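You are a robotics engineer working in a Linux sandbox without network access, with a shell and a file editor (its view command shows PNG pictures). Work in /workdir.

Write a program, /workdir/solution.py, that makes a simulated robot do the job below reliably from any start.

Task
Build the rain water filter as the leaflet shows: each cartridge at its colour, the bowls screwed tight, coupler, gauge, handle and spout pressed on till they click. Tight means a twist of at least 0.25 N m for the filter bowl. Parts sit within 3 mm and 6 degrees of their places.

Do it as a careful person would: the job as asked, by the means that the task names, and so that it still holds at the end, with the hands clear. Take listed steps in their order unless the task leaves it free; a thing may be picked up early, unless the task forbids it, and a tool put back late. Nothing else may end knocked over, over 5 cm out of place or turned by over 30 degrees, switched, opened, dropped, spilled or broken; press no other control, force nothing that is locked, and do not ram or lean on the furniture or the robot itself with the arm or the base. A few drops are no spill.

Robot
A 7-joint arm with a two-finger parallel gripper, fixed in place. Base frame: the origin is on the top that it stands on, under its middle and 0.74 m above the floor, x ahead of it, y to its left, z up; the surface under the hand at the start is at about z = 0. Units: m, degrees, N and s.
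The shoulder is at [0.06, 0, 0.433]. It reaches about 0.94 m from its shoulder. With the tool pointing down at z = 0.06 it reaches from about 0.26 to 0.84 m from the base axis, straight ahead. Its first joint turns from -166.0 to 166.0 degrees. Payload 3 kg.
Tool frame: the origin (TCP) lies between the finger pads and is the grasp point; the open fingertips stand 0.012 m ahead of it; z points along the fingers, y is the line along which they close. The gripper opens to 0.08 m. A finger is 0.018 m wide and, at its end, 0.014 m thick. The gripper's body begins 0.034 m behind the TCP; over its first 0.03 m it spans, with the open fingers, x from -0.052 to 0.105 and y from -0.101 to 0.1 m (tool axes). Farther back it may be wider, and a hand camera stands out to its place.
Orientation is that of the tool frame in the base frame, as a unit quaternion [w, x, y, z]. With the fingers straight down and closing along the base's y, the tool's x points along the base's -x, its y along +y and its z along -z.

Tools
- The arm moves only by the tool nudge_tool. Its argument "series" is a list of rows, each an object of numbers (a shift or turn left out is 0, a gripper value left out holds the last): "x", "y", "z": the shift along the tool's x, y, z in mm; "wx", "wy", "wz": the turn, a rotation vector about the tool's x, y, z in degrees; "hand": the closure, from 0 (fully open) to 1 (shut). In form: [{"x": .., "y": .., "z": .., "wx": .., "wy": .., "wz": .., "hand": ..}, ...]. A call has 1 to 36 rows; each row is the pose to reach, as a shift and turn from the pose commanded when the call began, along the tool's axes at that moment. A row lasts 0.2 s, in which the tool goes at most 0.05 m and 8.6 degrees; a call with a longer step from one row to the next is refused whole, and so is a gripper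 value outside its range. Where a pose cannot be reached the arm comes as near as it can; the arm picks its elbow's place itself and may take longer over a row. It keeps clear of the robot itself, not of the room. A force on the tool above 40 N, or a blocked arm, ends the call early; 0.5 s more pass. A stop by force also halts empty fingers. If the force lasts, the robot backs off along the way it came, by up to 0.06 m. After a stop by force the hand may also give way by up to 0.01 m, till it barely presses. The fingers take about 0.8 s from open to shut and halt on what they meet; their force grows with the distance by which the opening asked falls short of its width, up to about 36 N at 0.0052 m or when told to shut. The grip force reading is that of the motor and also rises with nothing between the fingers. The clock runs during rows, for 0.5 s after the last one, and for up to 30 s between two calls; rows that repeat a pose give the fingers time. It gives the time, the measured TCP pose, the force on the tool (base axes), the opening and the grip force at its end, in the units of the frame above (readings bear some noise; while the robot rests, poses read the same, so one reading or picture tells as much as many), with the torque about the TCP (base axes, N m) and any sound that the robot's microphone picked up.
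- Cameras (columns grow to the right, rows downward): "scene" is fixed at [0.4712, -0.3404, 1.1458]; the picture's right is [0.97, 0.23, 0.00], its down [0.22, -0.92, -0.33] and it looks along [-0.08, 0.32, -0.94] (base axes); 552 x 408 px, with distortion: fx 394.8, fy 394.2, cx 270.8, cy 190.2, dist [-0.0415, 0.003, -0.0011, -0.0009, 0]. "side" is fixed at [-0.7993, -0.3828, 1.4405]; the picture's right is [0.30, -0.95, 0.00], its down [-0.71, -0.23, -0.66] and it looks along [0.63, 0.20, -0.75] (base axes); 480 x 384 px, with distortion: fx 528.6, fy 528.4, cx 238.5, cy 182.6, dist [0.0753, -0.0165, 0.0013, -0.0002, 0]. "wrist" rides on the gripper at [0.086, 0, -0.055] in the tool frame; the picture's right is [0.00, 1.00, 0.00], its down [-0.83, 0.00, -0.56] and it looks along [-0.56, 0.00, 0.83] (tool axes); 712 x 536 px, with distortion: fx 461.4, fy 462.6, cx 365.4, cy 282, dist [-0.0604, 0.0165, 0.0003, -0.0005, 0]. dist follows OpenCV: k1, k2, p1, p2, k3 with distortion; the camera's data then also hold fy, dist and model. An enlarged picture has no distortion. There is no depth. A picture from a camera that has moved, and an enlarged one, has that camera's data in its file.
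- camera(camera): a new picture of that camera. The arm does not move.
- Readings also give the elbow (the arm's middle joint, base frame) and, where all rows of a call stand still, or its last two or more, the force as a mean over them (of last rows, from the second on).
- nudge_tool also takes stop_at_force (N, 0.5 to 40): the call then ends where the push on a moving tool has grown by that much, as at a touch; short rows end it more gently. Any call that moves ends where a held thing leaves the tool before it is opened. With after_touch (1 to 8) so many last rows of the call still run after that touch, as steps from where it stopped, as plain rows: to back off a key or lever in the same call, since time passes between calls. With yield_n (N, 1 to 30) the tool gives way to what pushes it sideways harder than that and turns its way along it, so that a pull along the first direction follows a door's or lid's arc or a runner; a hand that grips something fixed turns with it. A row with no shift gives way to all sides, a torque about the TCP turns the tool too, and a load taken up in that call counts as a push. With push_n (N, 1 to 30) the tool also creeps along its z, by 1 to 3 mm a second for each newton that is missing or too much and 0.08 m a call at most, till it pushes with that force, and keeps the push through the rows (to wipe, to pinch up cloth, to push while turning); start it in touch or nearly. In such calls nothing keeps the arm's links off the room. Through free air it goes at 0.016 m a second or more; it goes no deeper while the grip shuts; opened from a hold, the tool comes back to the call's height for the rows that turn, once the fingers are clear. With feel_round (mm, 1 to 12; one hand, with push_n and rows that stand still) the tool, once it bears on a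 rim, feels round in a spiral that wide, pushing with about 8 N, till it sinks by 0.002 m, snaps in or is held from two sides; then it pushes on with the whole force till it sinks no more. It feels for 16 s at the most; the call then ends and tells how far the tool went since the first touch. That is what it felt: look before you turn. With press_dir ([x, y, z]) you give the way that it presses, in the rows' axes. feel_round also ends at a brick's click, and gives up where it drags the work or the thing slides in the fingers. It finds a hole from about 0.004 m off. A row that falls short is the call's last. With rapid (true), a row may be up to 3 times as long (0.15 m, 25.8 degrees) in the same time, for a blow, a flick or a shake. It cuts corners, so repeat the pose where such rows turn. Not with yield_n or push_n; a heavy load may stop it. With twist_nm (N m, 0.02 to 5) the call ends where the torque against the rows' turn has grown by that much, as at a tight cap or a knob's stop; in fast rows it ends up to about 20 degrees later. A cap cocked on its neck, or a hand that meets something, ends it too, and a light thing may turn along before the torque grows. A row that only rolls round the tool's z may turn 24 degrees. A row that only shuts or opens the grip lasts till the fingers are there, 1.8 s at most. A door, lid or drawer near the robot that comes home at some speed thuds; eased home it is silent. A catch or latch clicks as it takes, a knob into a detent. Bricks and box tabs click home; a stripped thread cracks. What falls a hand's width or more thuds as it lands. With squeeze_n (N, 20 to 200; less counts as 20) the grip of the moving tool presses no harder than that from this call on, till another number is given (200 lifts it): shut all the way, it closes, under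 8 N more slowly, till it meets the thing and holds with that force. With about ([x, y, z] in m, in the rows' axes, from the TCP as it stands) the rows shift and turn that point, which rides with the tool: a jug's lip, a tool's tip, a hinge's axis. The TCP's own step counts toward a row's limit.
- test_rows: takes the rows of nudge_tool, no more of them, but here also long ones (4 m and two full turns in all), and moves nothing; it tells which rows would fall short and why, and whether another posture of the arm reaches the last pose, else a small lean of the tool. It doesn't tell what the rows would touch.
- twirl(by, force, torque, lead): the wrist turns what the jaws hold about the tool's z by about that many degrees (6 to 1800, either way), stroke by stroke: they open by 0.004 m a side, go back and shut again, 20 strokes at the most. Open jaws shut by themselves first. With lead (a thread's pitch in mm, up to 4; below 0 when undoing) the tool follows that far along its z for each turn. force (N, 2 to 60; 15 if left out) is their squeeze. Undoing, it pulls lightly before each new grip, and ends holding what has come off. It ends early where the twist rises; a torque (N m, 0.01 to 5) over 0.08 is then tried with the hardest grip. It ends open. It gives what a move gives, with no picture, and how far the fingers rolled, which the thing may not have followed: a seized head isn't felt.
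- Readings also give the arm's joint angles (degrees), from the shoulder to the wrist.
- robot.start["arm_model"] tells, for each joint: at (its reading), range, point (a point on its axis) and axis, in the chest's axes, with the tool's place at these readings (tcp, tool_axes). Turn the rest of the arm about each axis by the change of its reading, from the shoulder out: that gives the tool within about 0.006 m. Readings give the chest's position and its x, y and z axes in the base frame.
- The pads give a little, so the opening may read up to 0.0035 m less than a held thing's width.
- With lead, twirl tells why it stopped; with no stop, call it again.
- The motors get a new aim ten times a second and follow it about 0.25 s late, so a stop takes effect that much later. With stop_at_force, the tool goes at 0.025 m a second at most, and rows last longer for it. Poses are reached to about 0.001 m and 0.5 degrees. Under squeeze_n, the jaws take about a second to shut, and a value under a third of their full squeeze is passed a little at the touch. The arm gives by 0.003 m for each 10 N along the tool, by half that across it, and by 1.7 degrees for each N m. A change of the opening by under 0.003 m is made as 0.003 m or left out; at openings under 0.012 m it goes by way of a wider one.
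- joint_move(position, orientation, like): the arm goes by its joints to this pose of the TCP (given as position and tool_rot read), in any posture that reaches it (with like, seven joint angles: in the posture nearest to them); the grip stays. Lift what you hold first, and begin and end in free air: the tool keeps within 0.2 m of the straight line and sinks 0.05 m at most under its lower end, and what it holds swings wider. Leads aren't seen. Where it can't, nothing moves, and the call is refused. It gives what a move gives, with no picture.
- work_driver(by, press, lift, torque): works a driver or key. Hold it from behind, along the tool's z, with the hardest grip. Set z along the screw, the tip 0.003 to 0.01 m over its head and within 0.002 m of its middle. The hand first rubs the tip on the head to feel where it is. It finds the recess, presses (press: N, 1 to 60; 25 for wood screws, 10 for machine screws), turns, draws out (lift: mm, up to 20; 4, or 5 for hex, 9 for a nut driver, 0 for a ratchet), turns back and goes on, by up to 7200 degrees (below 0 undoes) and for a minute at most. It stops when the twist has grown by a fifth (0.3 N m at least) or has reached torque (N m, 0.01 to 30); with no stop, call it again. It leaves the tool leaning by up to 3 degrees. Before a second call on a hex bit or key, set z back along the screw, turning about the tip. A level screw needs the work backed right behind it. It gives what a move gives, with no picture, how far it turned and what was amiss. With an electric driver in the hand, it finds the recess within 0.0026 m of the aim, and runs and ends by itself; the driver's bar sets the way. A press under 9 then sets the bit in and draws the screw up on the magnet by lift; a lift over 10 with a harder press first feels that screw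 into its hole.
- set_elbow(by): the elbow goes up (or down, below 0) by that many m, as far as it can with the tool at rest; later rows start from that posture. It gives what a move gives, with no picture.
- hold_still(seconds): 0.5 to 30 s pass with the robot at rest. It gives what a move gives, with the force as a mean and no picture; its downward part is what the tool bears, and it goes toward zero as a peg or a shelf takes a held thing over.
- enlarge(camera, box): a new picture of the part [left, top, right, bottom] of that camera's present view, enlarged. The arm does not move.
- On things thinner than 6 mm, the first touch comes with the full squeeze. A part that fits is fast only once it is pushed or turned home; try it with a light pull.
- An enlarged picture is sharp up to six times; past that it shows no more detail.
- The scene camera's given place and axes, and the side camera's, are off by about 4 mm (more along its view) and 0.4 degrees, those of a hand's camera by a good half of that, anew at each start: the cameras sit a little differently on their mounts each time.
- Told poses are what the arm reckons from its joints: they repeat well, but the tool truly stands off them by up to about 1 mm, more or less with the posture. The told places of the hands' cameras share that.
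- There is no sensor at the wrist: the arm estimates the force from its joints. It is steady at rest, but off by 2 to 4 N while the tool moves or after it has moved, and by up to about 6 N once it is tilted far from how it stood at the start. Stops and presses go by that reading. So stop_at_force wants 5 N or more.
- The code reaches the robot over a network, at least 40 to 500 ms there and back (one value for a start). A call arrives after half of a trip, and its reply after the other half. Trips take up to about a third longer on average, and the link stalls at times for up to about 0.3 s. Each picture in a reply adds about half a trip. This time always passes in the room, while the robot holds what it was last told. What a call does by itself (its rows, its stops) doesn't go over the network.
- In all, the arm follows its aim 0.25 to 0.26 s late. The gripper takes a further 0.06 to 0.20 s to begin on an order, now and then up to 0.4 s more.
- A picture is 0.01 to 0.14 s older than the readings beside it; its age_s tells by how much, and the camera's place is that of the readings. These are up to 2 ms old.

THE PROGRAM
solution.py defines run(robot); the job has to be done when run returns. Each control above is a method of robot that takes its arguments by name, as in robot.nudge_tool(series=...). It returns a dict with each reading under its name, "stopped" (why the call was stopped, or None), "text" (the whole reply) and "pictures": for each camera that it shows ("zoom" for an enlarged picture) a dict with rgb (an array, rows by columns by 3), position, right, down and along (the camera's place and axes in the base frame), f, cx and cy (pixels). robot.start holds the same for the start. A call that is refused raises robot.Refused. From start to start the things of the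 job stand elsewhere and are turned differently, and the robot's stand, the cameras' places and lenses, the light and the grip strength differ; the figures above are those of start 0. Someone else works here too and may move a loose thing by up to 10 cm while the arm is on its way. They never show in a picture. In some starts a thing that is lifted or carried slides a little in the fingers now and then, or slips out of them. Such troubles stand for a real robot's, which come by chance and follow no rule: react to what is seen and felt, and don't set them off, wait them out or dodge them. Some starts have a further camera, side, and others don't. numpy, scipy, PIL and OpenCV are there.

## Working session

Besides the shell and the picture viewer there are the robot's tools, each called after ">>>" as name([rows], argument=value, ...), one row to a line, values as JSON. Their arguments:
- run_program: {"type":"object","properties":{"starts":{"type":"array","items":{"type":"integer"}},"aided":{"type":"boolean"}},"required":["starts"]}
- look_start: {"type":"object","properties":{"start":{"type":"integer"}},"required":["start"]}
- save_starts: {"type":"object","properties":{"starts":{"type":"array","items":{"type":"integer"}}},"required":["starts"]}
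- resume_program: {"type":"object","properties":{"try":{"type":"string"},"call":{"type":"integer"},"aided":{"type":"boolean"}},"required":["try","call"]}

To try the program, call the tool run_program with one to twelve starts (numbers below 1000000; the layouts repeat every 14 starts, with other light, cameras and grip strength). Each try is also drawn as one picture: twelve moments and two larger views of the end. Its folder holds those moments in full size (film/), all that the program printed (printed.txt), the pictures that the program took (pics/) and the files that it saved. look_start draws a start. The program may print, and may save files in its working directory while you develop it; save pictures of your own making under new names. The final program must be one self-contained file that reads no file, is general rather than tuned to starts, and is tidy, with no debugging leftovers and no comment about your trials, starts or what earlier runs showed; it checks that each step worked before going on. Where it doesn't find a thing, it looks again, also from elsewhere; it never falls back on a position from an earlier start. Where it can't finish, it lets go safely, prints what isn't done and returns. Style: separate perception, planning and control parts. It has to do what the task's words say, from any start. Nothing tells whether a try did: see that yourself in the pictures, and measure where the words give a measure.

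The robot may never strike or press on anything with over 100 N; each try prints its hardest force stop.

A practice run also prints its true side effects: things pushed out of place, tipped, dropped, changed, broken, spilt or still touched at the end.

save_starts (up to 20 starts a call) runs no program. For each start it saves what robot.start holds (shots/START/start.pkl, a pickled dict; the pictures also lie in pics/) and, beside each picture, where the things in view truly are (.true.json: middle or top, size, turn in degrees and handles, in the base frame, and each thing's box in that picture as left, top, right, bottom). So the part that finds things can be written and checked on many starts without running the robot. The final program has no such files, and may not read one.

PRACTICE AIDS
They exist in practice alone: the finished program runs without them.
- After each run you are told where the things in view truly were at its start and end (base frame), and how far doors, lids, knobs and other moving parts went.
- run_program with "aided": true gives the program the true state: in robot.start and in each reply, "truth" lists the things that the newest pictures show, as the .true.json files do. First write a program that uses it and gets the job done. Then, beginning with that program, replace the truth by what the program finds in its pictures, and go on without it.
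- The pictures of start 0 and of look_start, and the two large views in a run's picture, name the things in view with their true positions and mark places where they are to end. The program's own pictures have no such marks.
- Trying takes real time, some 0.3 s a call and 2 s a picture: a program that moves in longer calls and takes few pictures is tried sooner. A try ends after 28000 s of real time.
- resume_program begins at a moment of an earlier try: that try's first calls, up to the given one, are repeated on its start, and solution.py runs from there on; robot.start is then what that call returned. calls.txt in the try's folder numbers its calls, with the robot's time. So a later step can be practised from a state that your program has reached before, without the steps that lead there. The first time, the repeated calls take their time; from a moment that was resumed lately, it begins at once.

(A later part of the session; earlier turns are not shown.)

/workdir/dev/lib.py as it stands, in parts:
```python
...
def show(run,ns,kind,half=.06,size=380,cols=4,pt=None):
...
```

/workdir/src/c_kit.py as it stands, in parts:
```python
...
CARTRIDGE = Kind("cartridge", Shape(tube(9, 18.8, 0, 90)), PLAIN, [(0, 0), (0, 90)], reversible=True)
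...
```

```bash
cd /workdir; sed -n 106,176p runs/036_start53/log.txt | cut -c1-170; echo ...; sed -n 289,308p runs/036_start53/log.txt | cut -c1-170
```

```text
 212  545 ===== cartridge 2
 215  548 enter cost 0.0 tilt 0 w 38 pitch 0 p [725. 343.  75.] q [26. 56.  2. 72. -2. 52. -9.]
 216  549 find_again cartridge [724.4 342.7   0.3] d [-0.6 -0.2  0.4] tilt 0
 218  551 find_again cartridge [724.5 342.8  -0. ] d [ 0.2  0.  -0.3] tilt 0
 220  554 shut gap 37.4 force 44.0
 225  562 enter cost 0.1 tilt 0 w 38 pitch 0 p [449. 145. 133.] q [ 15.   4.   5. 154.  -1.  23.  -9.]
 226  563 fit_held cartridge 0.51 d [ 0.  -0.2 -1.1] [ 0.2  0.6 -0. ]
 226  563 correction manifold [ 0.14 -0.14  0.28] [-0.02 -0.02  0.01]
 228  568 fit_held cartridge 0.46 d [-0.3 -0.1 -0.3] [ 0.1 -0.5 -0. ]
 228  568 correction manifold [ 0.16 -0.19  0.44] [-0.06  0.02  0.01]
 230  572 nudge_tool STOP stopped in row 11: the force on the tool changed by as much as was ask None F [0.8, -0.2, -1.2] p [0.45, 0.1448, 0.1525]
 233  574 press limit 10.0 load [-0.9 -0.4  8.7] over floor 4.7
 235  593 fit_held cartridge 0.49 d [ 0.   1.2 -0.2] [-0.9  0.2  0. ]
 236  595 >> cartridge 2: it does not go in
 237  598 ===== cartridge 2
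 240  602 enter cost 0.1 tilt 1 w 38 pitch 1 p [449. 145. 132.] q [ 20.   4.   1. 154.  -2.  22.   7.]
 241  603 fit_held cartridge 0.50 d [-0.6  0.5 -0.4] [-0.3  0.1  0. ]
 241  603 correction manifold [0.21 0.04 0.15] [-0.06  0.01  0.02]
 243  608 fit_held cartridge 0.43 d [-0.1 -0.5 -0.7] [ 0.1 -0.4  0. ]
 243  609 correction manifold [ 0.25 -0.08  0.44] [-0.06  0.02  0.01]
 245  613 nudge_tool STOP stopped in row 10: the force on the tool changed by as much as was ask None F [0.9, -0.5, -0.4] p [0.4497, 0.1454, 0.1509]
 247  616 press limit 10.0 load [-0.9  2.1 10.3] over floor 4.3
 249  635 fit_held cartridge 0.47 d [ 3.  -1.2  0.8] [ 1.3  2.1 -0. ]
 251  638 >> cartridge 2: it does not go in
 252  641 ===== cartridge 2
 255  648 enter cost 0.2 tilt 2 w 38 pitch 2 p [449. 145. 131.] q [  14.    5.    6.  152.   -2.   26. -173.]
 256  649 fit_held cartridge 0.59 d [ 1.1 -0.3  0.1] [-0.2  0.6  0. ]
 256  649 correction manifold [0.12 0.18 0.37] [ 0.03  0.03 -0.01]
 258  654 fit_held cartridge 0.49 d [-0.6 -0.4 -0.3] [ 0.  -0.2 -0. ]
 258  654 correction manifold [0.08 0.14 0.71] [ 0.12  0.03 -0.05]
 260  659 nudge_tool STOP stopped in row 12: the force on the tool changed by as much as was ask None F [-0.9, -0.9, -0.9] p [0.4493, 0.1448, 0.1495]
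 263  662 press limit 10.0 load [-4.5 -2.3 10.9] over floor 2.3
 265  682 fit_held cartridge 0.47 d [14.8  0.6  3.5] [ 0.2 15.1 -0.1]
 266  684 >> cartridge 2: it does not go in
 267  688 ===== cartridge 2
 270  693 enter cost 0.2 tilt 18 w 38 pitch 18 p [404. 374.  78.] q [  44.   28.    3.  122.   -0.   49. -173.]
 271  694 fit_held cartridge 0.42 d [-2.5 -0.7  0.4] [ 0.7 -1.9 -0.3]
 273  699 fit_held cartridge 0.40 d [-2.   0.5  3.7] [-0.3 -0.7  0. ]
 275  701 fit_held cartridge 0.41 d [ 0.1 -0.2 -0.3] [-0.1 -0.4  0.1]
 277  704 fit_held cartridge 0.39 d [-0.1  0.2 -0.5] [-0.1 -1.2  0. ]
 279  707 fit_held cartridge 0.71 d [-6.1  1.4 11.8] [-1.6 -8.7  0.3]
 279  707 >> cartridge 2: it has shifted in the fingers
 280  711 ===== cartridge 2
 284  720 enter cost 0.1 tilt 5 w 38 pitch 5 p [400. 370.  92.] q [ 47.  20.   0. 140.   0.  16. -13.]
 285  721 fit_held cartridge 0.73 d [-0.5 -0.1  0.3] [ 0.1  0.1 -0. ]
 287  726 fit_held cartridge 0.73 d [-0.1  0.4  0.6] [-0.1 -0.   0. ]
 295  739 enter cost 0.0 tilt 0 w 38 pitch 0 p [400. 370.  75.] q [  48.   22.   -1.  136.    1.   22. -193.]
 296  741 find_again cartridge [399.7 370.1   0.1] d [-0.3  0.1  0.1] tilt 0
 298  743 find_again cartridge [399.6 370.   -0.1] d [-0.1 -0.1 -0.1] tilt 0
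 300  745 shut gap 36.8 force 44.1
 303  752 joint_move STOP the held thing left the tool; the commanded pose is now the measured o thud F [-0.7, 1.3, 0.1] p [0.5391, 0.408, 0.344]
 303  752 >> cartridge 2: the arm stopped on its way: the held thing left the tool; the commanded pose is now the measured one
 303  752 ===== cartridge 1
 305  755 study bowl [631. 681.  29.] doubt False shade 0.00
 305  755 study cartridge [459. 420.  19.] doubt True shade 0.59
 305  755 find_parts missing []
 307  758 find_again cartridge [438.7 379.6  19.5] d [-1.9  0.5 -0.3] tilt 90
 307  758 study cartridge [458. 420.  19.] doubt False shade 0.72
 310  762 enter cost 0.0 tilt 0 w 38 pitch 0 p [678. 210.  75.] q [ 18.  40.   1. 103.  -1.  38.  79.]
 311  764 find_again cartridge [678.4 209.9   0.1] d [0.4 0.3 0.1] tilt 0
 313  766 find_again cartridge [678.5 209.9  -0. ] d [ 0.1  0.  -0.1] tilt 0
 315  769 shut gap 38.0 force 43.5
 320  776 enter cost 0.0 tilt 0 w 38 pitch 0 p [516. 212. 133.] q [ 25.  15.   0. 137.  -0.  29.  55.]
 321  777 fit_held cartridge 0.69 d [-0.7  0.7  0.1] [-0.2  0.9  0. ]
 321  777 correction manifold [ 0.02 -0.15  0.34] [-0.05  0.05  0.01]
 323  781 fit_held cartridge 0.62 d [ 0.1 -0.7  0. ] [ 0.2 -0.   0. ]
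 323  781 correction manifold [ 0.08 -0.2   0.46] [-0.04  0.09  0.01]
 325  788 nudge_tool STOP stopped in row 29: the force on the tool changed by as much as was ask None F [-0.1, 0.3, -1.2] p [0.5154, 0.2128, 0.1337]
 328  791 press limit 12.0 load [-2.4 -0.9 10.7] over floor 5.4
 333  796 correction manifold [ 0.16 -0.2   0.34] [-0.04  0.06  0.02]
 333  796 height_at cartridge -0.9
...
 554 1165 ===== bowl 2
 559 1171 find_again bowl [753.8 456.8  29.3] d [-0.1 -1.4 -0. ] tilt 90
 562 1173 enter cost inf tilt 33 w 59 pitch 75 p [760. 444.  38.] q [  12.   61.   24.   73.   12.   28. -129.]
 565 1177 find_again bowl [753.9 455.9  30.1] d [ 0.1 -0.9  0.8] tilt 90
 567 1180 shut gap 56.9 force 44.0
 573 1193 enter cost 2.9 tilt 75 w 59 pitch 75 p [442. 152.  66.] q [ 49.  16.  -2. 148. -83.  76. -17.]
 574 1195 fit_held bowl 0.74 d [-0.  -0.1  0.5] [ 0.  -0.4 -0.1]
 574 1195 correction manifold [-0.58  0.02 -0.05] [-0.08  0.01  0.11]
 576 1202 fit_held bowl 0.64 d [-1.2  0.  -0.8] [-0.1 -0.5 -0.2]
 576 1202 correction manifold [-0.51  0.71  0.  ] [-0.21  0.16 -0.09]
 578 1206 nudge_tool STOP stopped in row 11: the force on the tool changed by as much as was ask None F [-1.3, -1.5, 0.2] p [0.4412, 0.1531, 0.0728]
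 581 1210 press limit 8.0 load [-4.  -0.4  8.2] over floor 2.3
 582 1214 nudge_tool STOP stopped in row 3: it sank and bears again, or is held from two sides;  None F [-1.3, -1.8, -0.8] p [0.4413, 0.1533, 0.0727]
 583 1215 fit_held bowl 0.68 d [-0.4 -0.1  0.7] [ 0.  -0.6  0.1]
 583 1215 >> bowl 2: it does not go in
 584 1217 nudge_tool STOP stopped in row 2: the force on the tool changed by as much as was aske None F [-0.5, -2.1, -1.5] p [0.4413, 0.1533, 0.0727]
 585 1218 nudge_tool STOP stopped in row 2: the force on the tool changed by as much as was aske None F [-0.7, 0.1, -7.4] p [0.4413, 0.1533, 0.0728]
 585 1218 ===== bowl 2
 586 1220 joint_move STOP the force on the tool passed its limit at 47 N (the readings are from  None F [0.2, -4.4, 0.8] p [0.441, 0.1536, 0.0731]
 586 1220 >> bowl 2: the arm stopped on its way: the force on the tool passed its limit at 47 N (the readings are from after the stop); the commanded pose is now the meas
```

```bash
cd /workdir; cat src/c_kit.py; sed -n 236,262p runs/036_start53/log.txt | cut -c1-170
```

```text
# ======================================================================================
# The kit and the robot, as shapes (mm)
# ======================================================================================

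def cylinder(radius, bottom, top, paint=PLAIN, at=(0, 0, 0)):
    return Lathe([(0, bottom), (radius, bottom), (radius, top), (0, top)], paint, at)


def tube(inner, outer, bottom, top, paint=PLAIN, at=(0, 0, 0), smooth=()):
    return Lathe([(inner, bottom), (outer, bottom), (outer, top), (inner, top)], paint, at, smooth)


def at_mm(place):
    return (1000 * place[0], 1000 * place[1], 0)


class Kind:
    """A sort of thing: its shape and the ways in which it can rest on a level top.

    A rest is a turn about x and then about y, the usual one first. The symmetry tells in how many
    turns about z the thing is the same. The stem is the length by which it sinks into a hole.
    """

    def __init__(self, name, shape, paint, rests=((0, 0),), symmetry=24, stem=0.0, reversible=False):
        self.name, self.shape, self.paint, self.stem, self.reversible = name, shape, paint, stem, reversible
        self.twins = [Pose(R=turn(Z, 360 * k / symmetry)) for k in range(symmetry)]
        self.round = all(isinstance(solid, Lathe) for solid in shape.solids)
        outside = shape.points(shape.size / 20)
        rotations = [turn(Y, about_y) @ turn(X, about_x) for about_x, about_y in rests]
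        self.rests = [Pose(-Z * (outside @ R[2]).min(), R) for R in rotations]

    def leans(self, pose):
        """Whether a pose is none of the rests, nor upright."""
        if self.round:
            return all(abs(angle_between(pose.axis * way, Z) - angle_between(rest.axis, Z)) > 2.0
                       for rest in self.rests for way in (1, -1)[:1 + self.reversible])
        return all(angle_between((pose @ twin).R[2], up) > 2.0 for twin in self.twins for up in [Z] + [rest.R[2] for rest in self.rests])

    def alike(self, pose):
        """The poses in which the thing is as good as at a given one."""
        return [pose @ twin for twin in self.twins]

    def nearest(self, pose, other):
        """The pose that is as good as a given one and turned the least from another."""
        if self.reversible and pose.axis @ other.axis < 0:
            pose = pose @ Pose().turned(turn(X, 180), self.shape.centre)
        if len(self.twins) > 4:
            return Pose(pose.p, turn_onto(other.axis, pose.axis) @ other.R)
        return min(self.alike(pose), key=lambda twin: twin.gap_to(other)[1])


class Thing:
    """Something on the table, where it was last seen. A part that is built in is fixed."""

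    def __init__(self, kind, pose, fixed=False):
        self.kind, self.pose, self.fixed = kind, pose, fixed
        self.shade = 0.0  # how bright it is, which tells the cartridges apart
        self.doubtful = False  # whether it wants a look from near by

    @property
    def centre(self):
        return self.pose(self.kind.shape.centre)

    @property
    def body(self):
        return self.kind.shape, self.pose


# The manifold's x runs to its inlet, its y to the side with the colour labels.
DECK, BOSS_TOP, SPIGOT_TOP = 0.040, 0.058, 0.076
BOSS_X = (0.095, 0.0, -0.095)
INLET, GAUGE_PORT = (0.180, -0.028), (0.180, 0.028)
TAP_STEM, SPOUT_PORT = (-0.168, -0.030), (-0.182, 0.026)
LABEL_Y = 0.0435
DIAL_HEIGHT, DIAL_RADIUS = 0.038, 0.0132
DIAL_ARCS = ((-45, 9, (0.8, -0.35)), (9, 61, (0.8, 0.25)), (61, 225, (-0.15, 0.35)))  # from, to, tint
THREAD_PITCH = 0.003
TIGHT = 0.75  # N m: the twist that a bowl must have, and as much again as its reading may be off

BOSSES = [Lathe([(0, 40), (24, 40), (24, 56), (23, 58), (7.4, 58), (7.4, 72), (5.8, 76), (0, 76)],
                at=at_mm((x, 0)), smooth=(1, 2)) for x in BOSS_X]
LABELS = [Block((1000 * x - 22, 37, 39.9), (1000 * x + 22, 50, 40.1)) for x in BOSS_X]
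INLET_PIPE = Lathe([(6.5, 50), (10.55, 50), (10.55, 68.7), (9.4, 72), (6.5, 72)], BRASS, at_mm(INLET), (0, 2))
GAUGE_SOCKET = tube(5.5, 11, 40, 58, BLUE, at_mm(GAUGE_PORT), (0,))
SPOUT_SOCKET = tube(6.5, 12, 40, 62, BLUE, at_mm(SPOUT_PORT), (0,))
BLADE = Block((-172.5, -32.5, 51), (-163.5, -27.5, 64), BRASS, 0.7)
MANIFOLD = Kind("manifold", Shape(
    *BOSSES, *LABELS, INLET_PIPE, GAUGE_SOCKET, SPOUT_SOCKET, BLADE,
    unseen=[Block((-220, -55, 0), (220, 55, 39.7), rounding=4), Block((-242, -11, 0), (242, 11, 7)),
            cylinder(15, 40, 50, BRASS, at_mm(INLET)), cylinder(11, 40, 52, BRASS, at_mm(TAP_STEM))]),
    PLAIN, symmetry=1)

# A part's origin is the middle of its foot, its z its axis as it is built in.
SEAL = Kind("seal", Shape(tube(25.1, 29.7, 0, 4.5, RED)), RED)
CARTRIDGE = Kind("cartridge", Shape(tube(9, 18.8, 0, 90)), PLAIN, [(0, 0), (0, 90)], reversible=True)
PLUG = Kind("plug", Shape(
    Lathe([(0, 0), (6.5, 0), (8, 2), (8, 10), (17.5, 10), (17.5, 13), (7, 14), (7, 27), (6, 28), (0, 28)],
          BLUE, smooth=(2, 3))), BLUE, [(0, 0), (0, 41), (0, 127), (0, 180)], stem=0.010)
STRAINER = Kind("strainer", Shape(
    Lathe([(0, 0), (5, 0), (6, 2), (6, 10), (9.8, 10), (9.8, 12), (6.15, 12), (6.15, 26), (3.9, 28), (0, 28)],
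          smooth=(2, 3))), PLAIN, [(0, 0), (0, 65), (0, 104)], stem=0.010)
BOWL = Kind("bowl", Shape(
    tube(24.6, 29.3, 0, 17, BLUE, smooth=(3,)),
    Lathe([(24.6, 17), (28.2, 17), (28.2, 125), (22, 130), (0, 130), (0, 126), (24.6, 124)], GLASS,
          smooth=(0, 1, 3, 6))), GLASS, [(0, 0), (0, 90), (0, 180)])
COUPLER = Kind("coupler", Shape(
    Lathe([(11, 0), (15.9, 0), (15.9, 19), (14.7, 21), (14.7, 47), (7.45, 51), (6.2, 57), (7.45, 57), (6.2, 65),
           (7.45, 65), (5.8, 73), (0, 73), (0, 42), (11, 42)], GREEN, smooth=(0, 2, 3, 6, 8, 13))),
    GREEN, [(0, 0), (0, 90)])
GAUGE = Kind("gauge", Shape(
    Lathe([(0, 23), (20, 23), (20, 38), (17.7, 38), (0, 38)]),
    Lathe([(0, 0), (5, 0), (5, 16), (9, 16), (9, 23), (0, 23)], BRASS)),
    PLAIN, [(0, 57), (0, 90), (0, 180), (0, 0)], symmetry=1, stem=0.016)
HANDLE = Kind("handle", Shape(
    Block((-23, -4.2, 16), (23, 4.2, 32), BLUE, 2.5), Block((-9.7, -7.8, 0), (9.7, 7.8, 16.2), BLUE, 0.7)),
    BLUE, [(0, 0), (90, 0), (103, 0), (180, 0), (0, 51)], symmetry=2)
NECK = [(0, 0, 44), (0, 0, 125), (0.8, 0, 132), (4, 0, 139.5), (11, 0, 147), (20, 0, 151.3), (30, 0, 152.3),
        (40, 0, 151.3), (49, 0, 147), (56, 0, 139.5), (59.2, 0, 132), (60, 0, 125), (60, 0, 117)]
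SPOUT = Kind("spout", Shape(
    Lathe([(0, 0), (6, 0), (6, 18), (11, 18), (11, 42), (4.8, 46), (0, 46)]),
    *[Rod(start, end, 4.8) for start, end in zip(NECK, NECK[1:])]),
    PLAIN, [(93.5, 0), (-93.5, 0)], symmetry=1, stem=0.018)

PARTS = {BOWL: 3, SEAL: 3, COUPLER: 1, PLUG: 3, CARTRIDGE: 3, GAUGE: 1, HANDLE: 1, SPOUT: 1, STRAINER: 1}
# Where the fingers may pinch a part: the ends of the line between the pads, the width there,
# the turns about z of the closing direction (0 is along y), and a cost.
GRIPS = {
    CARTRIDGE: [((0, 0, 60), (0, 0, 90), 37.6, [0], 0.0), ((0, 0, 25), (0, 0, 60), 37.6, [0], 0.4)],
    PLUG: [((0, 0, 15), (0, 0, 28), 14, [0], 0.0), ((0, 0, 10), (0, 0, 13), 35, [0], 1.5)],
    STRAINER: [((0, 0, 13), (0, 0, 26), 12.3, [0], 0.0), ((0, 0, 10), (0, 0, 12), 19.6, [0], 2.5)],
    BOWL: [((0, 0, 97), (0, 0, 125), 58.6, [0], 0.0), ((0, 0, 50), (0, 0, 85), 58.6, [0], 0.0),
           ((0, 0, 2), (0, 0, 20), 58.6, [0], 0.5)],
    COUPLER: [((0, 0, 28), (0, 0, 47), 29.4, [0], 0.0), ((0, 0, 2), (0, 0, 19), 31.8, [0], 1.5),
              ((0, 0, 56), (0, 0, 72), 14.9, [0], 2.0)],
    GAUGE: [((0, 0, 24), (0, 0, 38), 40, range(0, 360, 15), 0.0)],
    HANDLE: [((x, 0, 18), (x, 0, 32), 8.4, [0], abs(x) / 10) for x in (0, -7, 7, -14, 14)]
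    + [((0, 0, 18), (0, 0, 32), 46, [90], 0.5)],
    SPOUT: [((0, 0, 120), (4, 0, 139.5), 9.6, [0, 180], 0.3), ((0, 0, 60), (0, 0, 110), 9.6, range(0, 360, 30), 0.2),
            ((0, 0, 22), (0, 0, 42), 22, range(0, 360, 30), 0.0)]}

# The furniture of the job: the table, the block of fittings, the seals' rack and the leaflet's board.
TABLE_TOP = np.array([(-1, -1, 0), (1, -1, 0), (1, 1, 0), (-1, 1, 0)]) * (0.725, 0.435, 0)
HOLDER_TOP, HOLDER_PITCH = 0.025, 0.062
HOLDER = Kind("block of fittings", Shape(Block((-93, -93, 0), (93, 93, 25), WOOD)), WOOD, symmetry=4)
RACK_TOP = 0.016
RACK = Kind("rack", Shape(Block((-140, -29, 0), (140, 29, 7), WOOD), Block((-141, -8, 7), (141, 8, 16), WOOD)),
            WOOD, symmetry=2)
BOARD = Kind("leaflet", Shape(
    Leaning(Block((-210, -2, 0), (210, 0, 300)), Pose((0, 0.097, 0.001), turn(X, 30))),
    unseen=[Block((-210, -97, 0), (210, 95, 2)), Leaning(Block((-128, -12, 0), (128, 0, 262)), Pose((0, -0.075, 0), turn(X, -5)))]),
    PLAIN, symmetry=1)

# The robot's stand in the base frame, its hand in the tool's frame, and balls round its links.
STAND = Kind("stand", Shape(
    Block((-190, -134, 0), (146, 215, 100)), cylinder(45, 100, 120, at=(-160, 165, 0)),
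    Block((-95, -95, 100), (60, 95, 200)), cylinder(62, 100, 500, at=(60, 0, 0)),
    Lathe([(0, 100), (85, 100), (75, 130), (62, 240), (0, 240)], at=(60, 0, 0))), PLAIN, symmetry=1)
POLE = np.array([-0.16, 0.165])
FOOT, FOOT_RADIUS = np.array([0.06, 0.0, 0.16]), 0.1  # the ball about the arm's foot that nothing may enter
JAW_RANGE, FINGER_TIP = 0.08, 0.012
HAND = Shape(Block((-21, -102, -112), (21, 102, -34)), Block((-52, -17, -85), (-21, 17, -48)),
             Block((77, -15, -82), (110, 15, -50)), Rod((25, 0, -95), (85, 0, -72), 12),
             cylinder(44, -170, -108), Block((-28, -88, -150), (28, 0, -112)))
CAMERA = Pose((0.0856, 0.0, -0.0536), np.column_stack([Y, unit([-0.827, 0, -0.562]), unit([-0.562, 0, 0.827])]))
ARM_BALLS = [  # link, middle, radius
    (2, (0, 0, -80), 60), (2, (80, 40, 0), 65), (3, (0, 0, 40), 65), (3, (-80, 80, 0), 62),
    (4, (0, 0, -220), 60), (4, (0, 50, -170), 50), (4, (0, 80, -120), 36), (4, (0, 85, -70), 36),
    (4, (0, 70, 0), 58), (5, (0, 0, 0), 56), (5, (85, 30, 0), 54), (5, (85, -10, 0), 52)]
WRIST_BALLS = slice(5, None)
SELF_MARGIN = 0.012  # the arm keeps at least this far from itself


@functools.cache
def fingers(gap_mm):
    """The two fingers at an opening, in the tool's frame."""
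    return Shape(*[Block((-width, side * (gap_mm / 2 + inner), back), (width, side * (gap_mm / 2 + outer), front))
                   for side in (-1, 1) for width, inner, outer, back, front
                   in ((9, 0, 15, -6, 12), (11, 8, 19, -14, -6), (12, 10, 25, -34, -14))])


class Seat:
    """Where a part goes, in the manifold's frame.

    Heights are in mm: that of its foot when it is home, when it meets the seat's mouth, and when it is let go.
    The pushes (N) are tried in turn to set it.
    """

    def __init__(self, name, kind, place, home, mouth, let_go=None, pushes=(30.0, 36.0), clicks=False, yaw=0.0):
        self.name, self.kind, self.pushes, self.clicks = name, kind, pushes, clicks
        self.pose = Pose((*place, home / 1000), turn(Z, yaw))
        self.depth, self.proud = (mouth - home) / 1000, ((let_go or home) - home) / 1000


def on_bosses(kind, *heights, **more):
    return [Seat(f"{kind.name} {number}", kind, (x, 0), *heights, **more) for number, x in enumerate(BOSS_X, 1)]


SEAL_SEATS, CARTRIDGE_SEATS = on_bosses(SEAL, 40, 58, 58), on_bosses(CARTRIDGE, 58, 76, pushes=(12.0, 30.0))
PLUG_SEATS, BOWL_SEATS = on_bosses(PLUG, 138, 148), on_bosses(BOWL, 45, 58, 52, pushes=(8.0,))
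STRAINER_SEAT = Seat("strainer", STRAINER, INLET, 62, 72)
LEAFLET = [SEAL_SEATS, CARTRIDGE_SEATS, PLUG_SEATS, BOWL_SEATS, [STRAINER_SEAT],
           [Seat("coupler", COUPLER, INLET, 50, 74, clicks=True), Seat("gauge", GAUGE, GAUGE_PORT, 42, 58, clicks=True, yaw=180)],
           [Seat("spout", SPOUT, SPOUT_PORT, 44, 62, clicks=True, yaw=90), Seat("handle", HANDLE, TAP_STEM, 52, 64, clicks=True)]]
 464  990 ===== bowl 3
 468  994 enter cost 1.3 tilt 21 w 59 pitch 105 p [853. 221.  29.] q [ 16.  61.  -2.  67.  14.  33. 107.]
 469  995 find_again bowl [849.5 210.   30.1] d [-1.3 -0.1  1. ] tilt 90
 471  998 find_again bowl [849.6 210.2  30. ] d [ 0.1  0.2 -0.1] tilt 90
 473 1001 shut gap 57.5 force 43.7
 479 1018 enter cost 0.2 tilt 15 w 59 pitch 105 p [359. 335.  29.] q [  58.   18.   -9.  154.   -1.   -6. -169.]
 480 1019 fit_held bowl 0.76 d [ 0.8 -0.4  0.4] [ 0.  -0.5 -0. ]
 482 1025 fit_held bowl 0.74 d [-0.2  0.3  0.1] [-0.   0.4 -0. ]
 484 1029 nudge_tool STOP stopped in row 18: the force on the tool changed by as much as was ask None F [1.0, -0.3, -0.8] p [0.3574, 0.3348, 0.0302]
 490 1037 enter cost 0.7 tilt 45 w 59 pitch 45 p [437. 401.  31.] q [47. 50. -2. 83.  5. 92.  3.]
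 491 1039 find_again bowl [347.3 331.4  30.5] d [-2.9  3.2  1.2] tilt 90
 493 1042 find_again bowl [347.6 331.4  30.3] d [ 0.3 -0.  -0.2] tilt 90
 495 1044 shut gap 57.7 force 44.4
 500 1057 enter cost 1.1 tilt 45 w 59 pitch 45 p [384.  78. 165.] q [  21.    3.   -7.  135.   -0.   87. -181.]
 501 1058 fit_held bowl 0.66 d [-0.2  0.3  0.3] [-0.1  0.6  0.1]
 501 1058 correction manifold [0. 0. 0.] [0. 0. 0.]
 503 1066 fit_held bowl 0.55 d [0.1 0.1 1.1] [-0.1 -0.9  0.1]
 503 1066 correction manifold [ 0.13 -0.08 -0.38] [ 0.05 -0.01 -0.05]
 505 1069 fit_held bowl 0.57 d [-0.2 -0.3 -0.1] [ 0.1 -0.2 -0. ]
 505 1069 correction manifold [ 0.17  0.27 -0.08] [0.19 0.03 0.03]
 507 1073 nudge_tool STOP stopped in row 14: the force on the tool changed by as much as was ask None F [1.0, 0.1, 0.2] p [0.3842, 0.0781, 0.1682]
 509 1076 press limit 8.0 load [-1.7 -1.1  9.1] over floor 8.3
 514 1082 correction manifold [0. 0. 0.] [0. 0. 0.]
 514 1082 height_at bowl 9.1
 518 1089 enter cost 1.9 tilt 0 w 59 pitch 0 p [382.  78. 158.] q [  6. -13.   9. 168.   5.  25. -65.]
 519 1090 correction manifold [0. 0. 0.] [0. 0. 0.]
 521 1093 shut gap 57.8 force 17.7
```

```bash
cd /workdir; tail -12 dev/lib.py; cat > /tmp/a.py <<'E'
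exec(open('/workdir/dev/lib.py').read())
show('036_start53',[226,228,235,243,249,265,321,323],CARTRIDGE,half=.075,size=330)
E
OMP_NUM_THREADS=1 python /tmp/a.py; sed -n 177,192p runs/036_start53/log.txt | cut -c1-170
```

```text
def show(run,ns,kind,half=.06,size=380,cols=4,pt=None):
    ims=[]; V={}; last=None
    for m,name,kw,r in stream(f'/workdir/runs/{run}/calls.pkl'):
        if 'joint angles' in r: last=r
        if m in ns: V[m]=(r,last)
    for n in ns:
        st=state_at(run,n); r,last=V[n]; z=dict(r['pictures']['zoom']); z['rgb']=cv2.imdecode(np.frombuffer(z['rgb'],np.uint8),-1)
        v=View(z,st['mount'],st['cast'],[(fingers(round(1000*last['finger_gap'])),Pose.of_reading(last))]); v.n=n; tool=Pose.of_reading(last)
        if half is None: im=cv2.resize(overlay(v,[t.body for t in st['scene'].things if t.kind is kind],1,False),(size,size*536//712))[::-1,::-1].copy(); cv2.putText(im,str(n),(3,14),0,.5,(0,255,255),1); ims.append(im); continue
        T=st['scene'].of(kind); g=st['held'] if st['held'] is not None and st['held'].kind is kind else min(T,key=lambda t:np.linalg.norm((t.centre-tool.p)[:2]))
        ims.append(vcrop(v,g.centre if pt is None else pt,half=half,size=size,items=[g.body]))
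    mont(ims,cols)
 333  796 ===== cartridge 2
 336  801 enter cost 1.2 tilt 30 w 38 pitch 60 p [473. 450.  24.] q [  31.   52.   24.   82.  -25.   82. -181.]
 337  802 find_again cartridge [439.1 380.4  19.4] d [ 0.4  0.8 -0.1] tilt 90
 339  805 find_again cartridge [438.8 379.6  19.3] d [-0.4 -0.8 -0.1] tilt 89
 341  807 shut gap 36.1 force 44.2
 347  821 enter cost 1.5 tilt 60 w 38 pitch 60 p [453. 141. 136.] q [ -4.  25.   6. 126.  38.  80.  23.]
 348  822 fit_held cartridge 0.68 d [-1.3  0.   2.8] [-0.   0.9 -0.1]
 348  823 correction manifold [ 0.23 -0.61 -0.42] [ 0.01 -0.01 -0.01]
 350  827 fit_held cartridge 0.62 d [ 0.3 -0.3 -0.3] [ 0.1 -0.1  0.1]
 350  827 correction manifold [ 0.33 -0.58 -0.38] [ 0.02  0.01 -0.01]
 352  829 fit_held cartridge 0.61 d [-0.5  0.2  0. ] [-0. -0.  0.]
 352  830 correction manifold [ 0.33 -0.72 -0.21] [ 0.1  -0.01 -0.03]
 354  836 nudge_tool STOP stopped in row 30: the force on the tool changed by as much as was ask None F [-0.3, 1.3, 0.0] p [0.4539, 0.1403, 0.1383]
 357  838 press limit 12.0 load [-1.9 -0.2 12. ] over floor 6.3
 362  844 correction manifold [ 0.32 -0.42 -0.4 ] [ 0.02 -0.04 -0.01]
 362  844 height_at cartridge 1.4
```

View /tmp/m.png

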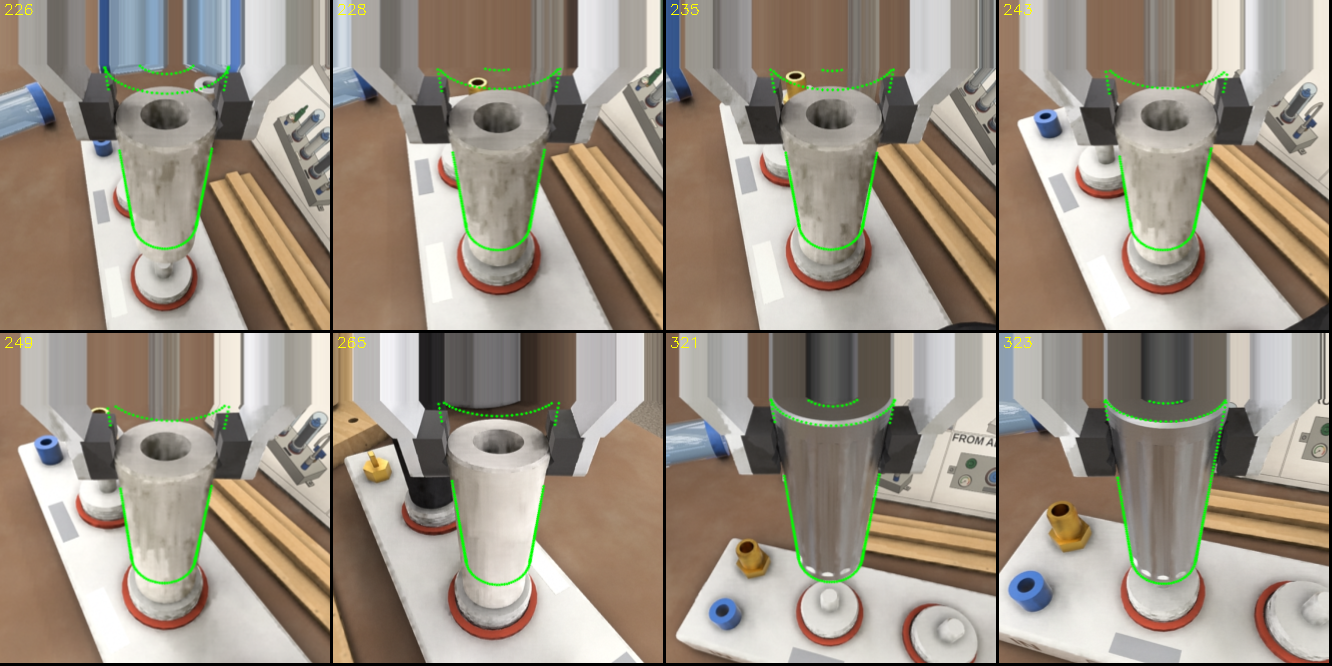

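```bash
cd /workdir; grep -n "=====\|>>" runs/036_start45/log.txt | cut -c1-110 | sed -n 1,48p | awk '{printf "%s | ", $0} END{print ""}' | tr -s ' '; n=$(grep -n "===== spout" runs/036_start45/log.txt | head -1 | cut -d: -f1); sed -n "$n,+42p" runs/036_start45/log.txt | cut -c1-190
```

```text
1: 0 0 ===== survey | 31: 47 310 ===== clearing | 32: 47 318 ===== seal 3 | 51: 95 393 ===== seal 2 | 70: 148 476 ===== seal 1 | 76: 162 493 >> seal 1: it has slipped out of the fingers | 77: 162 493 ===== seal 1 | 102: 218 573 ===== cartridge 3 | 117: 247 625 ===== cartridge 2 | 136: 278 680 ===== cartridge 1 | 149: 303 723 ===== plug 3 | 171: 367 832 ===== plug 2 | 175: 374 847 >> plug 2: it is not where it was | 176: 375 850 ===== plug 2 | 196: 417 923 >> plug 2: it has shifted in the fingers | 197: 418 927 ===== plug 2 | 204: 432 954 >> plug 2: it lies otherwise than it seemed | 205: 433 954 ===== plug 2 | 219: 466 1017 ===== plug 1 | 233: 498 1076 ===== bowl 3 | 320: 629 1312 ===== bowl 2 | 403: 749 1540 ===== bowl 1 | 452: 827 1704 ===== strainer | 466: 862 1755 ===== coupler | 481: 892 1801 ===== gauge | 496: 928 1866 ===== spout | 505: 948 1920 >> spout: something is in the way | 506: 949 1923 ===== spout | 511: 958 1940 >> spout: something is in the way | 512: 959 1943 ===== spout | 517: 967 1957 >> spout: something is in the way | 519: 968 1960 ===== spout | 520: 968 1960 >> spout: there is no way to put it down | 521: 968 1960 ===== spout | 522: 968 1960 >> spout: there is no way to put it down | 523: 968 1960 ===== handle | 524: 968 1960 >> handle: there is no way to put it down | 525: 968 1960 ===== handle | 526: 968 1960 >> handle: there is no way to put it down | 527: 968 1960 ===== handle | 528: 968 1961 >> handle: there is no way to put it down | 529: 968 1961 =====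 handle | 530: 968 1961 >> handle: there is no way to put it down | 531: 968 1961 ===== handle | 532: 968 1961 >> handle: there is no way to put it down | 533: 968 1961 ===== spout | 534: 968 1961 >> spout: there is no way to put it down | 535: 968 1961 ===== spout | 
 928 1866 ===== spout
 932 1894 enter cost 0.8 tilt 45 w 10 pitch 45 p [ 189. -360.   94.] q [-60.  20.   3. 130. -27.  72. -17.]
 933 1895 find_again spout [ 187.9 -359.8    6.7] d [ 0.4 -0.4 -0. ] tilt 0
 935 1896 find_again spout [ 187.8 -359.9    6.4] d [-0.1 -0.2 -0.3] tilt 0
 937 1900 shut gap 8.9 force 29.2
 946 1915 enter cost 2.5 tilt 45 w 10 pitch 45 p [190. -64. 131.] q [ 61.  91. -90. 161.  61. 126. -45.]
 947 1917 fit_held spout 0.34 d [0.1 0.2 1. ] [-1.6  0.1  0.8]
 947 1917 correction manifold [-0.28  0.07  0.06] [0.03 0.02 0.07]
 948 1920 nudge_tool STOP stopped in row 11: the force on the tool changed by as much as was ask None F [3.3, 1.8, 2.3] p [0.1897, -0.0638, 0.1851]
 948 1920 >> spout: something is in the way
 949 1923 ===== spout
 956 1935 enter cost 3.1 tilt 45 w 10 pitch 45 p [191. -64. 130.] q [-115.  -50.   81.  165.   48.   95.  -25.]
 957 1936 fit_held spout 0.60 d [-1.5  0.8 -1.8] [-1.9 -3.6  0.8]
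 957 1937 correction manifold [-0.31  0.19  0.02] [0.03 0.02 0.07]
 958 1940 nudge_tool STOP stopped in row 10: the force on the tool changed by as much as was ask None F [3.8, 3.6, -0.6] p [0.1923, -0.0665, 0.1844]
 958 1940 >> spout: something is in the way
 959 1943 ===== spout
 965 1952 enter cost 2.6 tilt 49 w 10 pitch 49 p [192. -67. 130.] q [ 61.  48. -95. 162.  45.  95. -25.]
 966 1953 fit_held spout 0.59 d [ 1.1 -0.2  0.4] [-0.6  0.4  0.4]
 966 1953 correction manifold [-0.32  0.05 -0.14] [0.02 0.02 0.08]
 967 1957 nudge_tool STOP stopped in row 14: the force on the tool changed by as much as was ask snap F [-0.1, 3.0, -0.4] p [0.1915, -0.0667, 0.1648]
 967 1957 >> spout: something is in the way
 968 1960 nudge_tool STOP None pop F [3.8, 2.8, -0.6] p [0.2074, -0.0938, 0.2417]
 968 1960 ===== spout
 968 1960 >> spout: there is no way to put it down
 968 1960 ===== spout
 968 1960 >> spout: there is no way to put it down
 968 1960 ===== handle
 968 1960 >> handle: there is no way to put it down
 968 1960 ===== handle
 968 1960 >> handle: there is no way to put it down
 968 1960 ===== handle
 968 1961 >> handle: there is no way to put it down
 968 1961 ===== handle
 968 1961 >> handle: there is no way to put it down
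 968 1961 ===== handle
 968 1961 >> handle: there is no way to put it down
 968 1961 ===== spout
 968 1961 >> spout: there is no way to put it down
 968 1961 ===== spout
 968 1961 >> spout: there is no way to put it down
 968 1961 ===== spout
 968 1961 >> spout: there is no way to put it down
```

```bash
cd /workdir; cat src/e_fit.py; sed -n 1,114p src/d_view.py
```

```text
class Fit:
    """A fitted pose and the share of its edges that the pictures bear out."""

    def __init__(self, pose, support):
        self.pose, self.support = pose, support


class Sighting:
    """How far the edges in a view lie from those of a shape at some pose (metres, at the shape)."""

    FAINT = 0.02  # edge strength that counts half

    def __init__(self, view, shape, pose, screens, window):
        self.points, pixels, normals = view.outline(shape, pose, screens)
        scale = view.pixel_size(pose(shape.centre))
        sigma = max(window / scale, 0.8)
        reach = int(2.5 * sigma) + 2
        profile = view.edge_profiles(pixels, normals, reach)
        middle = profile[:, 1:-1]
        peak = (middle >= profile[:, :-2]) & (middle > profile[:, 2:])
        merit = peak * middle / (middle + 3 * self.FAINT) * np.exp(-0.5 * (np.arange(1 - reach, reach) / sigma) ** 2)
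        rows, pick = np.arange(len(pixels)), merit.argmax(1) + 1
        before, top, after = (profile[rows, pick + k] for k in (-1, 0, 1))
        fraction = np.clip(0.5 * (after - before) / np.maximum(2 * top - before - after, 1e-6), -0.5, 0.5)
        self.miss, self.sigma = (pick - reach + fraction) * scale, sigma * scale
        self.strength = (merit.max(1) > 0) * top ** 2 / (top ** 2 + self.FAINT ** 2)
        self.slope = np.column_stack([((view.project(self.points + 1e-4 * way) - pixels) * normals).sum(1)
                                      for way in np.eye(3)]) * scale / 1e-4

    def jacobian(self, frame):
        """How the edges move for shifts along, and turns about, the axes of a frame."""
        return np.hstack([self.slope @ frame.R, np.cross(self.points - frame.p, self.slope) @ frame.R])

    def trust(self, moved):
        return self.strength * np.exp(-0.5 * ((self.miss - moved) / self.sigma) ** 2)


def doubt(shifts, turns):
    """Six spreads, from those of three shifts and of three turns in degrees. Zero holds one fast."""
    return np.concatenate([np.broadcast_to(shifts, 3), np.radians(np.broadcast_to(turns, 3))]) + 1e-9


def best_step(sightings, jacobians, offset, spread):
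    """The robust least-squares step that meets the edges, for an offset that has a known spread."""
    step = np.zeros(len(offset))
    for _ in range(4):
        information, pull = np.eye(len(offset)), -offset / spread
        for sighting, jacobian in zip(sightings, jacobians):
            weight = sighting.trust(jacobian @ step) * min(1.0, 60 / max(len(jacobian), 1)) / (0.6 * sighting.sigma) ** 2
            scaled = jacobian * spread
            information += scaled.T @ (scaled * weight[:, None])
            pull += scaled.T @ (sighting.miss * weight)
        step = np.linalg.solve(information, pull) * spread
    return step


def moved(pose, frame, offset):
    """A pose after three shifts along, and three turns (radians) about, the axes of a frame."""
    return pose.turned(Rotation.from_rotvec(frame.R @ offset[3:]).as_matrix(), frame.p).shifted(frame.R @ offset[:3])


class EdgeFitter:
    """Moves a shape till its edges lie on those of some views.

    The spread is the doubt of the first guess, in a frame: by default the base's axes at the shape's middle.
    The screens are (shape, pose) pairs that may hide it; with less than a share of it seen, its support drops.
    """

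    def __init__(self, views, shape, guess, spread, frame=None, screens=(), least_seen=0.6):
        self.shape, self.guess, self.spread, self.screens, self.least_seen = shape, guess, spread, screens, least_seen
        self.frame = frame or Pose(guess(shape.centre))
        self.views = [view for view in views if view.contains(view.project(guess(shape.corners))).any()
                      or view.contains(view.project(guess(shape.centre)))]

    def search(self, tries):
        """The offset, within the spread, at which the most edges are met: a shrinking random search."""
        random = np.random.default_rng(0)
        best, width = np.zeros(6), 1.6 * self.spread
        for blur in (0.0012, 0.0008, 0.0005):
            pose = moved(self.guess, self.frame, best)
            offsets = np.vstack([np.zeros(6), random.uniform(-1.3, 1.3, (tries, 6)) * width])
            turns = Rotation.from_rotvec(offsets[:, 3:] @ self.frame.R.T).as_matrix()
            pivot = self.frame(best[:3])
            score = -0.006 * (((best + offsets) / self.spread) ** 2)[:, self.spread > 1e-8].sum(1)
            for view in self.views:
                points, _, normals = view.outline(self.shape, pose, self.screens)
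                if len(points) < 8:
                    continue
                some = random.permutation(len(points))[:250]
                shifted = (points[some] - pivot) @ turns.transpose(0, 2, 1) + self.frame(best[:3] + offsets[:, None, :3])
                strength = view.edge_strength(view.project(shifted), normals[some], blur / view.pixel_size(pose.p))
                score += (strength / (strength + Sighting.FAINT)).mean(1) / len(self.views)
            best, width = best + offsets[score.argmax()], width * 0.33
        return best

    def refine(self, offset, windows=(0.0008, 0.0005, 0.0003, 0.0002)):
        for window in windows:
            pose = moved(self.guess, self.frame, offset)
            sightings = [Sighting(view, self.shape, pose, self.screens, window) for view in self.views]
            count = sum(len(sighting.miss) for sighting in sightings)
            if count < 12:
                return Fit(pose, 0.0)
            jacobians = [sighting.jacobian(Pose(self.frame(offset[:3]), self.frame.R)) for sighting in sightings]
            step = best_step(sightings, jacobians, offset, self.spread)
            offset = offset + step
        met = sum(sighting.trust(jacobian @ step).sum() for sighting, jacobian in zip(sightings, jacobians))
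        unscreened = sum(len(view.outline(self.shape, pose)[0]) for view in self.views) if self.screens else 0
        return Fit(moved(self.guess, self.frame, offset), met / (max(count, self.least_seen * unscreened) + 6))

    def run(self, tries=1500):
        """The better of a fit from the guess and one from a search about it."""
        fits = [self.refine(np.zeros(6))] + ([self.refine(self.search(tries))] if tries else [])
        return max(fits, key=lambda fit: fit.support)


def fit_mount(views, things, spread):
    """Corrects the views' cameras alike, together with some things that stand level; returns the correction."""
    spread = np.concatenate([spread] + [doubt((0.005, 0.005, 0), (0, 0, 2))] * len(things))
    offset, cameras, guesses = np.zeros(len(spread)), [view.pose for view in views], [thing.pose for thing in things]
    for window in (0.004, 0.003, 0.002, 0.0015, 0.001, 0.0007, 0.0005, 0.0003, 0.0002):
        sightings, jacobians = [], []
        for view, (index, thing) in itertools.product(views, enumerate(things, 1)):
            screens = [other.body for other in things if other is not thing]
            sightings.append(Sighting(view, *thing.body, screens, window))
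            jacobians.append(np.zeros((len(sightings[-1].miss), len(spread))))
            jacobians[-1][:, :6] = -sightings[-1].jacobian(view.pose)
            jacobians[-1][:, 6 * index:6 * index + 6] = sightings[-1].jacobian(Pose(thing.pose.p))
        offset += best_step(sightings, jacobians, offset, spread)
        correction = moved(Pose(), Pose(), offset[:6])
        for view, camera in zip(views, cameras):
            view.pose = camera @ correction
        for thing, guess, own in zip(things, guesses, offset[6:].reshape(-1, 6)):
            thing.pose = moved(guess, Pose(guess.p), own)
    return correction


# ======================================================================================
# Perception: pictures, finding things by their colours and fitting them to their edges
# ======================================================================================

class View:
    """An undistorted picture with its camera. The mount corrects the camera's told place."""

    # How warm (red against blue) and how green each paint looks under neutral light.
    TINTS = {PLAIN: (0.02, 0.0), GLASS: (-0.24, 0.0), BLUE: (-0.85, -0.06), GREEN: (-0.2, 0.3), RED: (0.85, -0.2),
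             BRASS: (1.05, 0.2), WOOD: (0.56, 0.06), TABLE: (0.42, -0.01)}

    def __init__(self, picture, mount=None, cast=(0.05, -0.005), hand=()):
        self.rgb = np.asarray(picture["rgb"], np.uint8)
        axes = np.column_stack([picture["right"], picture["down"], picture["along"]])
        self.told = Pose(picture["position"], Rotation.from_matrix(axes).as_matrix())
        self.focal = np.array([picture["f"], picture.get("fy", picture["f"])])
        self.middle = np.array([picture["cx"], picture["cy"]])
        self.size = np.array(self.rgb.shape[1::-1])
        self.hand = list(hand)  # (shape, pose) of the fingers
        self.adjust(mount or Pose(), cast)

    def adjust(self, mount, cast):
        self.pose, self.cast = self.told @ mount, np.array(cast)
        self._paints, self._gradients = None, {}

    def project(self, points):
        local = (points - self.pose.p) @ self.pose.R
        return local[..., :2] / np.maximum(local[..., 2:], 0.01) * self.focal + self.middle

    def contains(self, pixels, border=0.0):
        return ((pixels >= border) & (pixels <= self.size - 1 - border)).all(-1)

    def rays(self, pixels):
        return np.column_stack([(pixels - self.middle) / self.focal, np.ones(len(pixels))]) @ self.pose.R.T

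    def at_height(self, pixels, z):
        """Where the rays of these pixels meet a level plane."""
        rays = self.rays(pixels)
        return self.pose.p + rays * ((z - self.pose.p[2]) / np.minimum(rays[:, 2], -1e-3))[:, None]

    def pixel_size(self, point):
        return np.linalg.norm(point - self.pose.p) / self.focal[0]

    def cells(self, pixels):
        """Rows and columns of pixels, and which of them lie in the picture."""
        column, row = np.moveaxis(np.clip(pixels + 0.5, 0, self.size - 1).astype(np.int32), -1, 0)
        return row, column, self.contains(pixels)

    def tints(self):
        red, green, blue = np.moveaxis(np.log(cv2.GaussianBlur(self.rgb.astype(np.float32), (0, 0), 0.7) + 8), -1, 0)
        return np.dstack([red - blue, green - (red + blue) / 2])

    @property
    def paints(self):
        """For each paint, how likely it is at each pixel (0 to 255)."""
        if self._paints is None:
            warm, green = np.moveaxis(self.tints() - self.cast.astype(np.float32), -1, 0)
            fit = np.array([-((warm - w) / 0.14) ** 2 - ((green - g) / 0.045) ** 2
                            for w, g in map(self.TINTS.get, range(len(self.TINTS)))])
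            odds = np.exp(fit - fit.max(0))
            self._paints = (255 * odds / odds.sum(0)).astype(np.uint8)
        return self._paints

    def visible(self, points, screens=()):
        """Which points are in the picture and not behind the fingers or another (shape, pose)."""
        seen = self.contains(self.project(points), 4)
        for shape, pose in [*self.hand, *screens]:
            back = pose.inverse()
            seen[seen] = ~shape.hides(back(points[seen]), back(self.pose.p), 0.001)
        return seen

    def outline(self, shape, pose, screens=()):
        """The edge points of a shape that this view shows, their pixels, and their normals in the picture."""
        eye, scale = pose.inverse()(self.pose.p), self.pixel_size(pose(shape.centre))
        points, tangents = shape.edges(eye, max(5 * scale, min(shape.size / 40, 0.002)))
        keep = self.visible(pose(points), screens)
        keep[keep] = ~shape.hides(points[keep], eye)
        points, tangents = pose(points[keep]), tangents[keep] @ pose.R.T
        pixels = self.project(points)
        along = self.project(points + scale * tangents) - pixels
        keep = np.linalg.norm(along, axis=1) > 0.15
        return points[keep], pixels[keep], unit(along[keep])[:, ::-1] * [1, -1]

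    def tone(self):
        return np.sqrt(cv2.GaussianBlur(self.rgb.astype(np.float32), (0, 0), 0.7) / 255 + 0.02)

    def edge_profiles(self, pixels, normals, reach):
        """Edge strength across each edge point, for offsets from -reach to reach pixels."""
        if len(pixels) == 0:
            return np.zeros((0, 2 * reach + 1))
        offsets = np.arange(-reach - 1, reach + 2)
        line = pixels[:, None] + offsets[:, None] * normals[:, None]
        tangents = normals[:, None, ::-1] * [1, -1]
        tone = sum(cv2.remap(self.tone, (line + side * tangents).astype(np.float32), None,
                             cv2.INTER_LINEAR, borderMode=cv2.BORDER_REPLICATE) for side in (-1.5, 0, 1.5)) / 3
        step = tone[:, 2:] - tone[:, :-2]
        grey = step.mean(-1, keepdims=True)
        return np.sqrt(grey[..., 0] ** 2 + 2 * ((step - grey) ** 2).sum(-1))

    def edge_strength(self, pixels, normals, blur):
        """Strength of edges with the given normals within about blur pixels of the pixels (h, n, 2)."""
        blur = max(round(blur * 2) / 2, 0.5)
        if blur not in self._gradients:
            dx, dy = (cv2.Sobel(self.tone, cv2.CV_32F, *order) / 4 for order in ((1, 0), (0, 1)))
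            dx, dy = (1.4 * d - 0.85 * d.mean(-1, keepdims=True) for d in (dx, dy))
            tensor = np.dstack([(dx * dx - dy * dy).sum(-1), 2 * (dx * dy).sum(-1)])
            tensor /= np.sqrt(np.linalg.norm(tensor, axis=-1, keepdims=True)) + 0.01
            self._gradients[blur] = cv2.GaussianBlur(tensor, (0, 0), blur) * np.sqrt(max(blur, 1))
        tensor = cv2.remap(self._gradients[blur], pixels.astype(np.float32), None, cv2.INTER_LINEAR)
        nx, ny = normals.T
        return np.maximum(tensor[..., 0] * (nx * nx - ny * ny) + tensor[..., 1] * 2 * nx * ny, 0)
```

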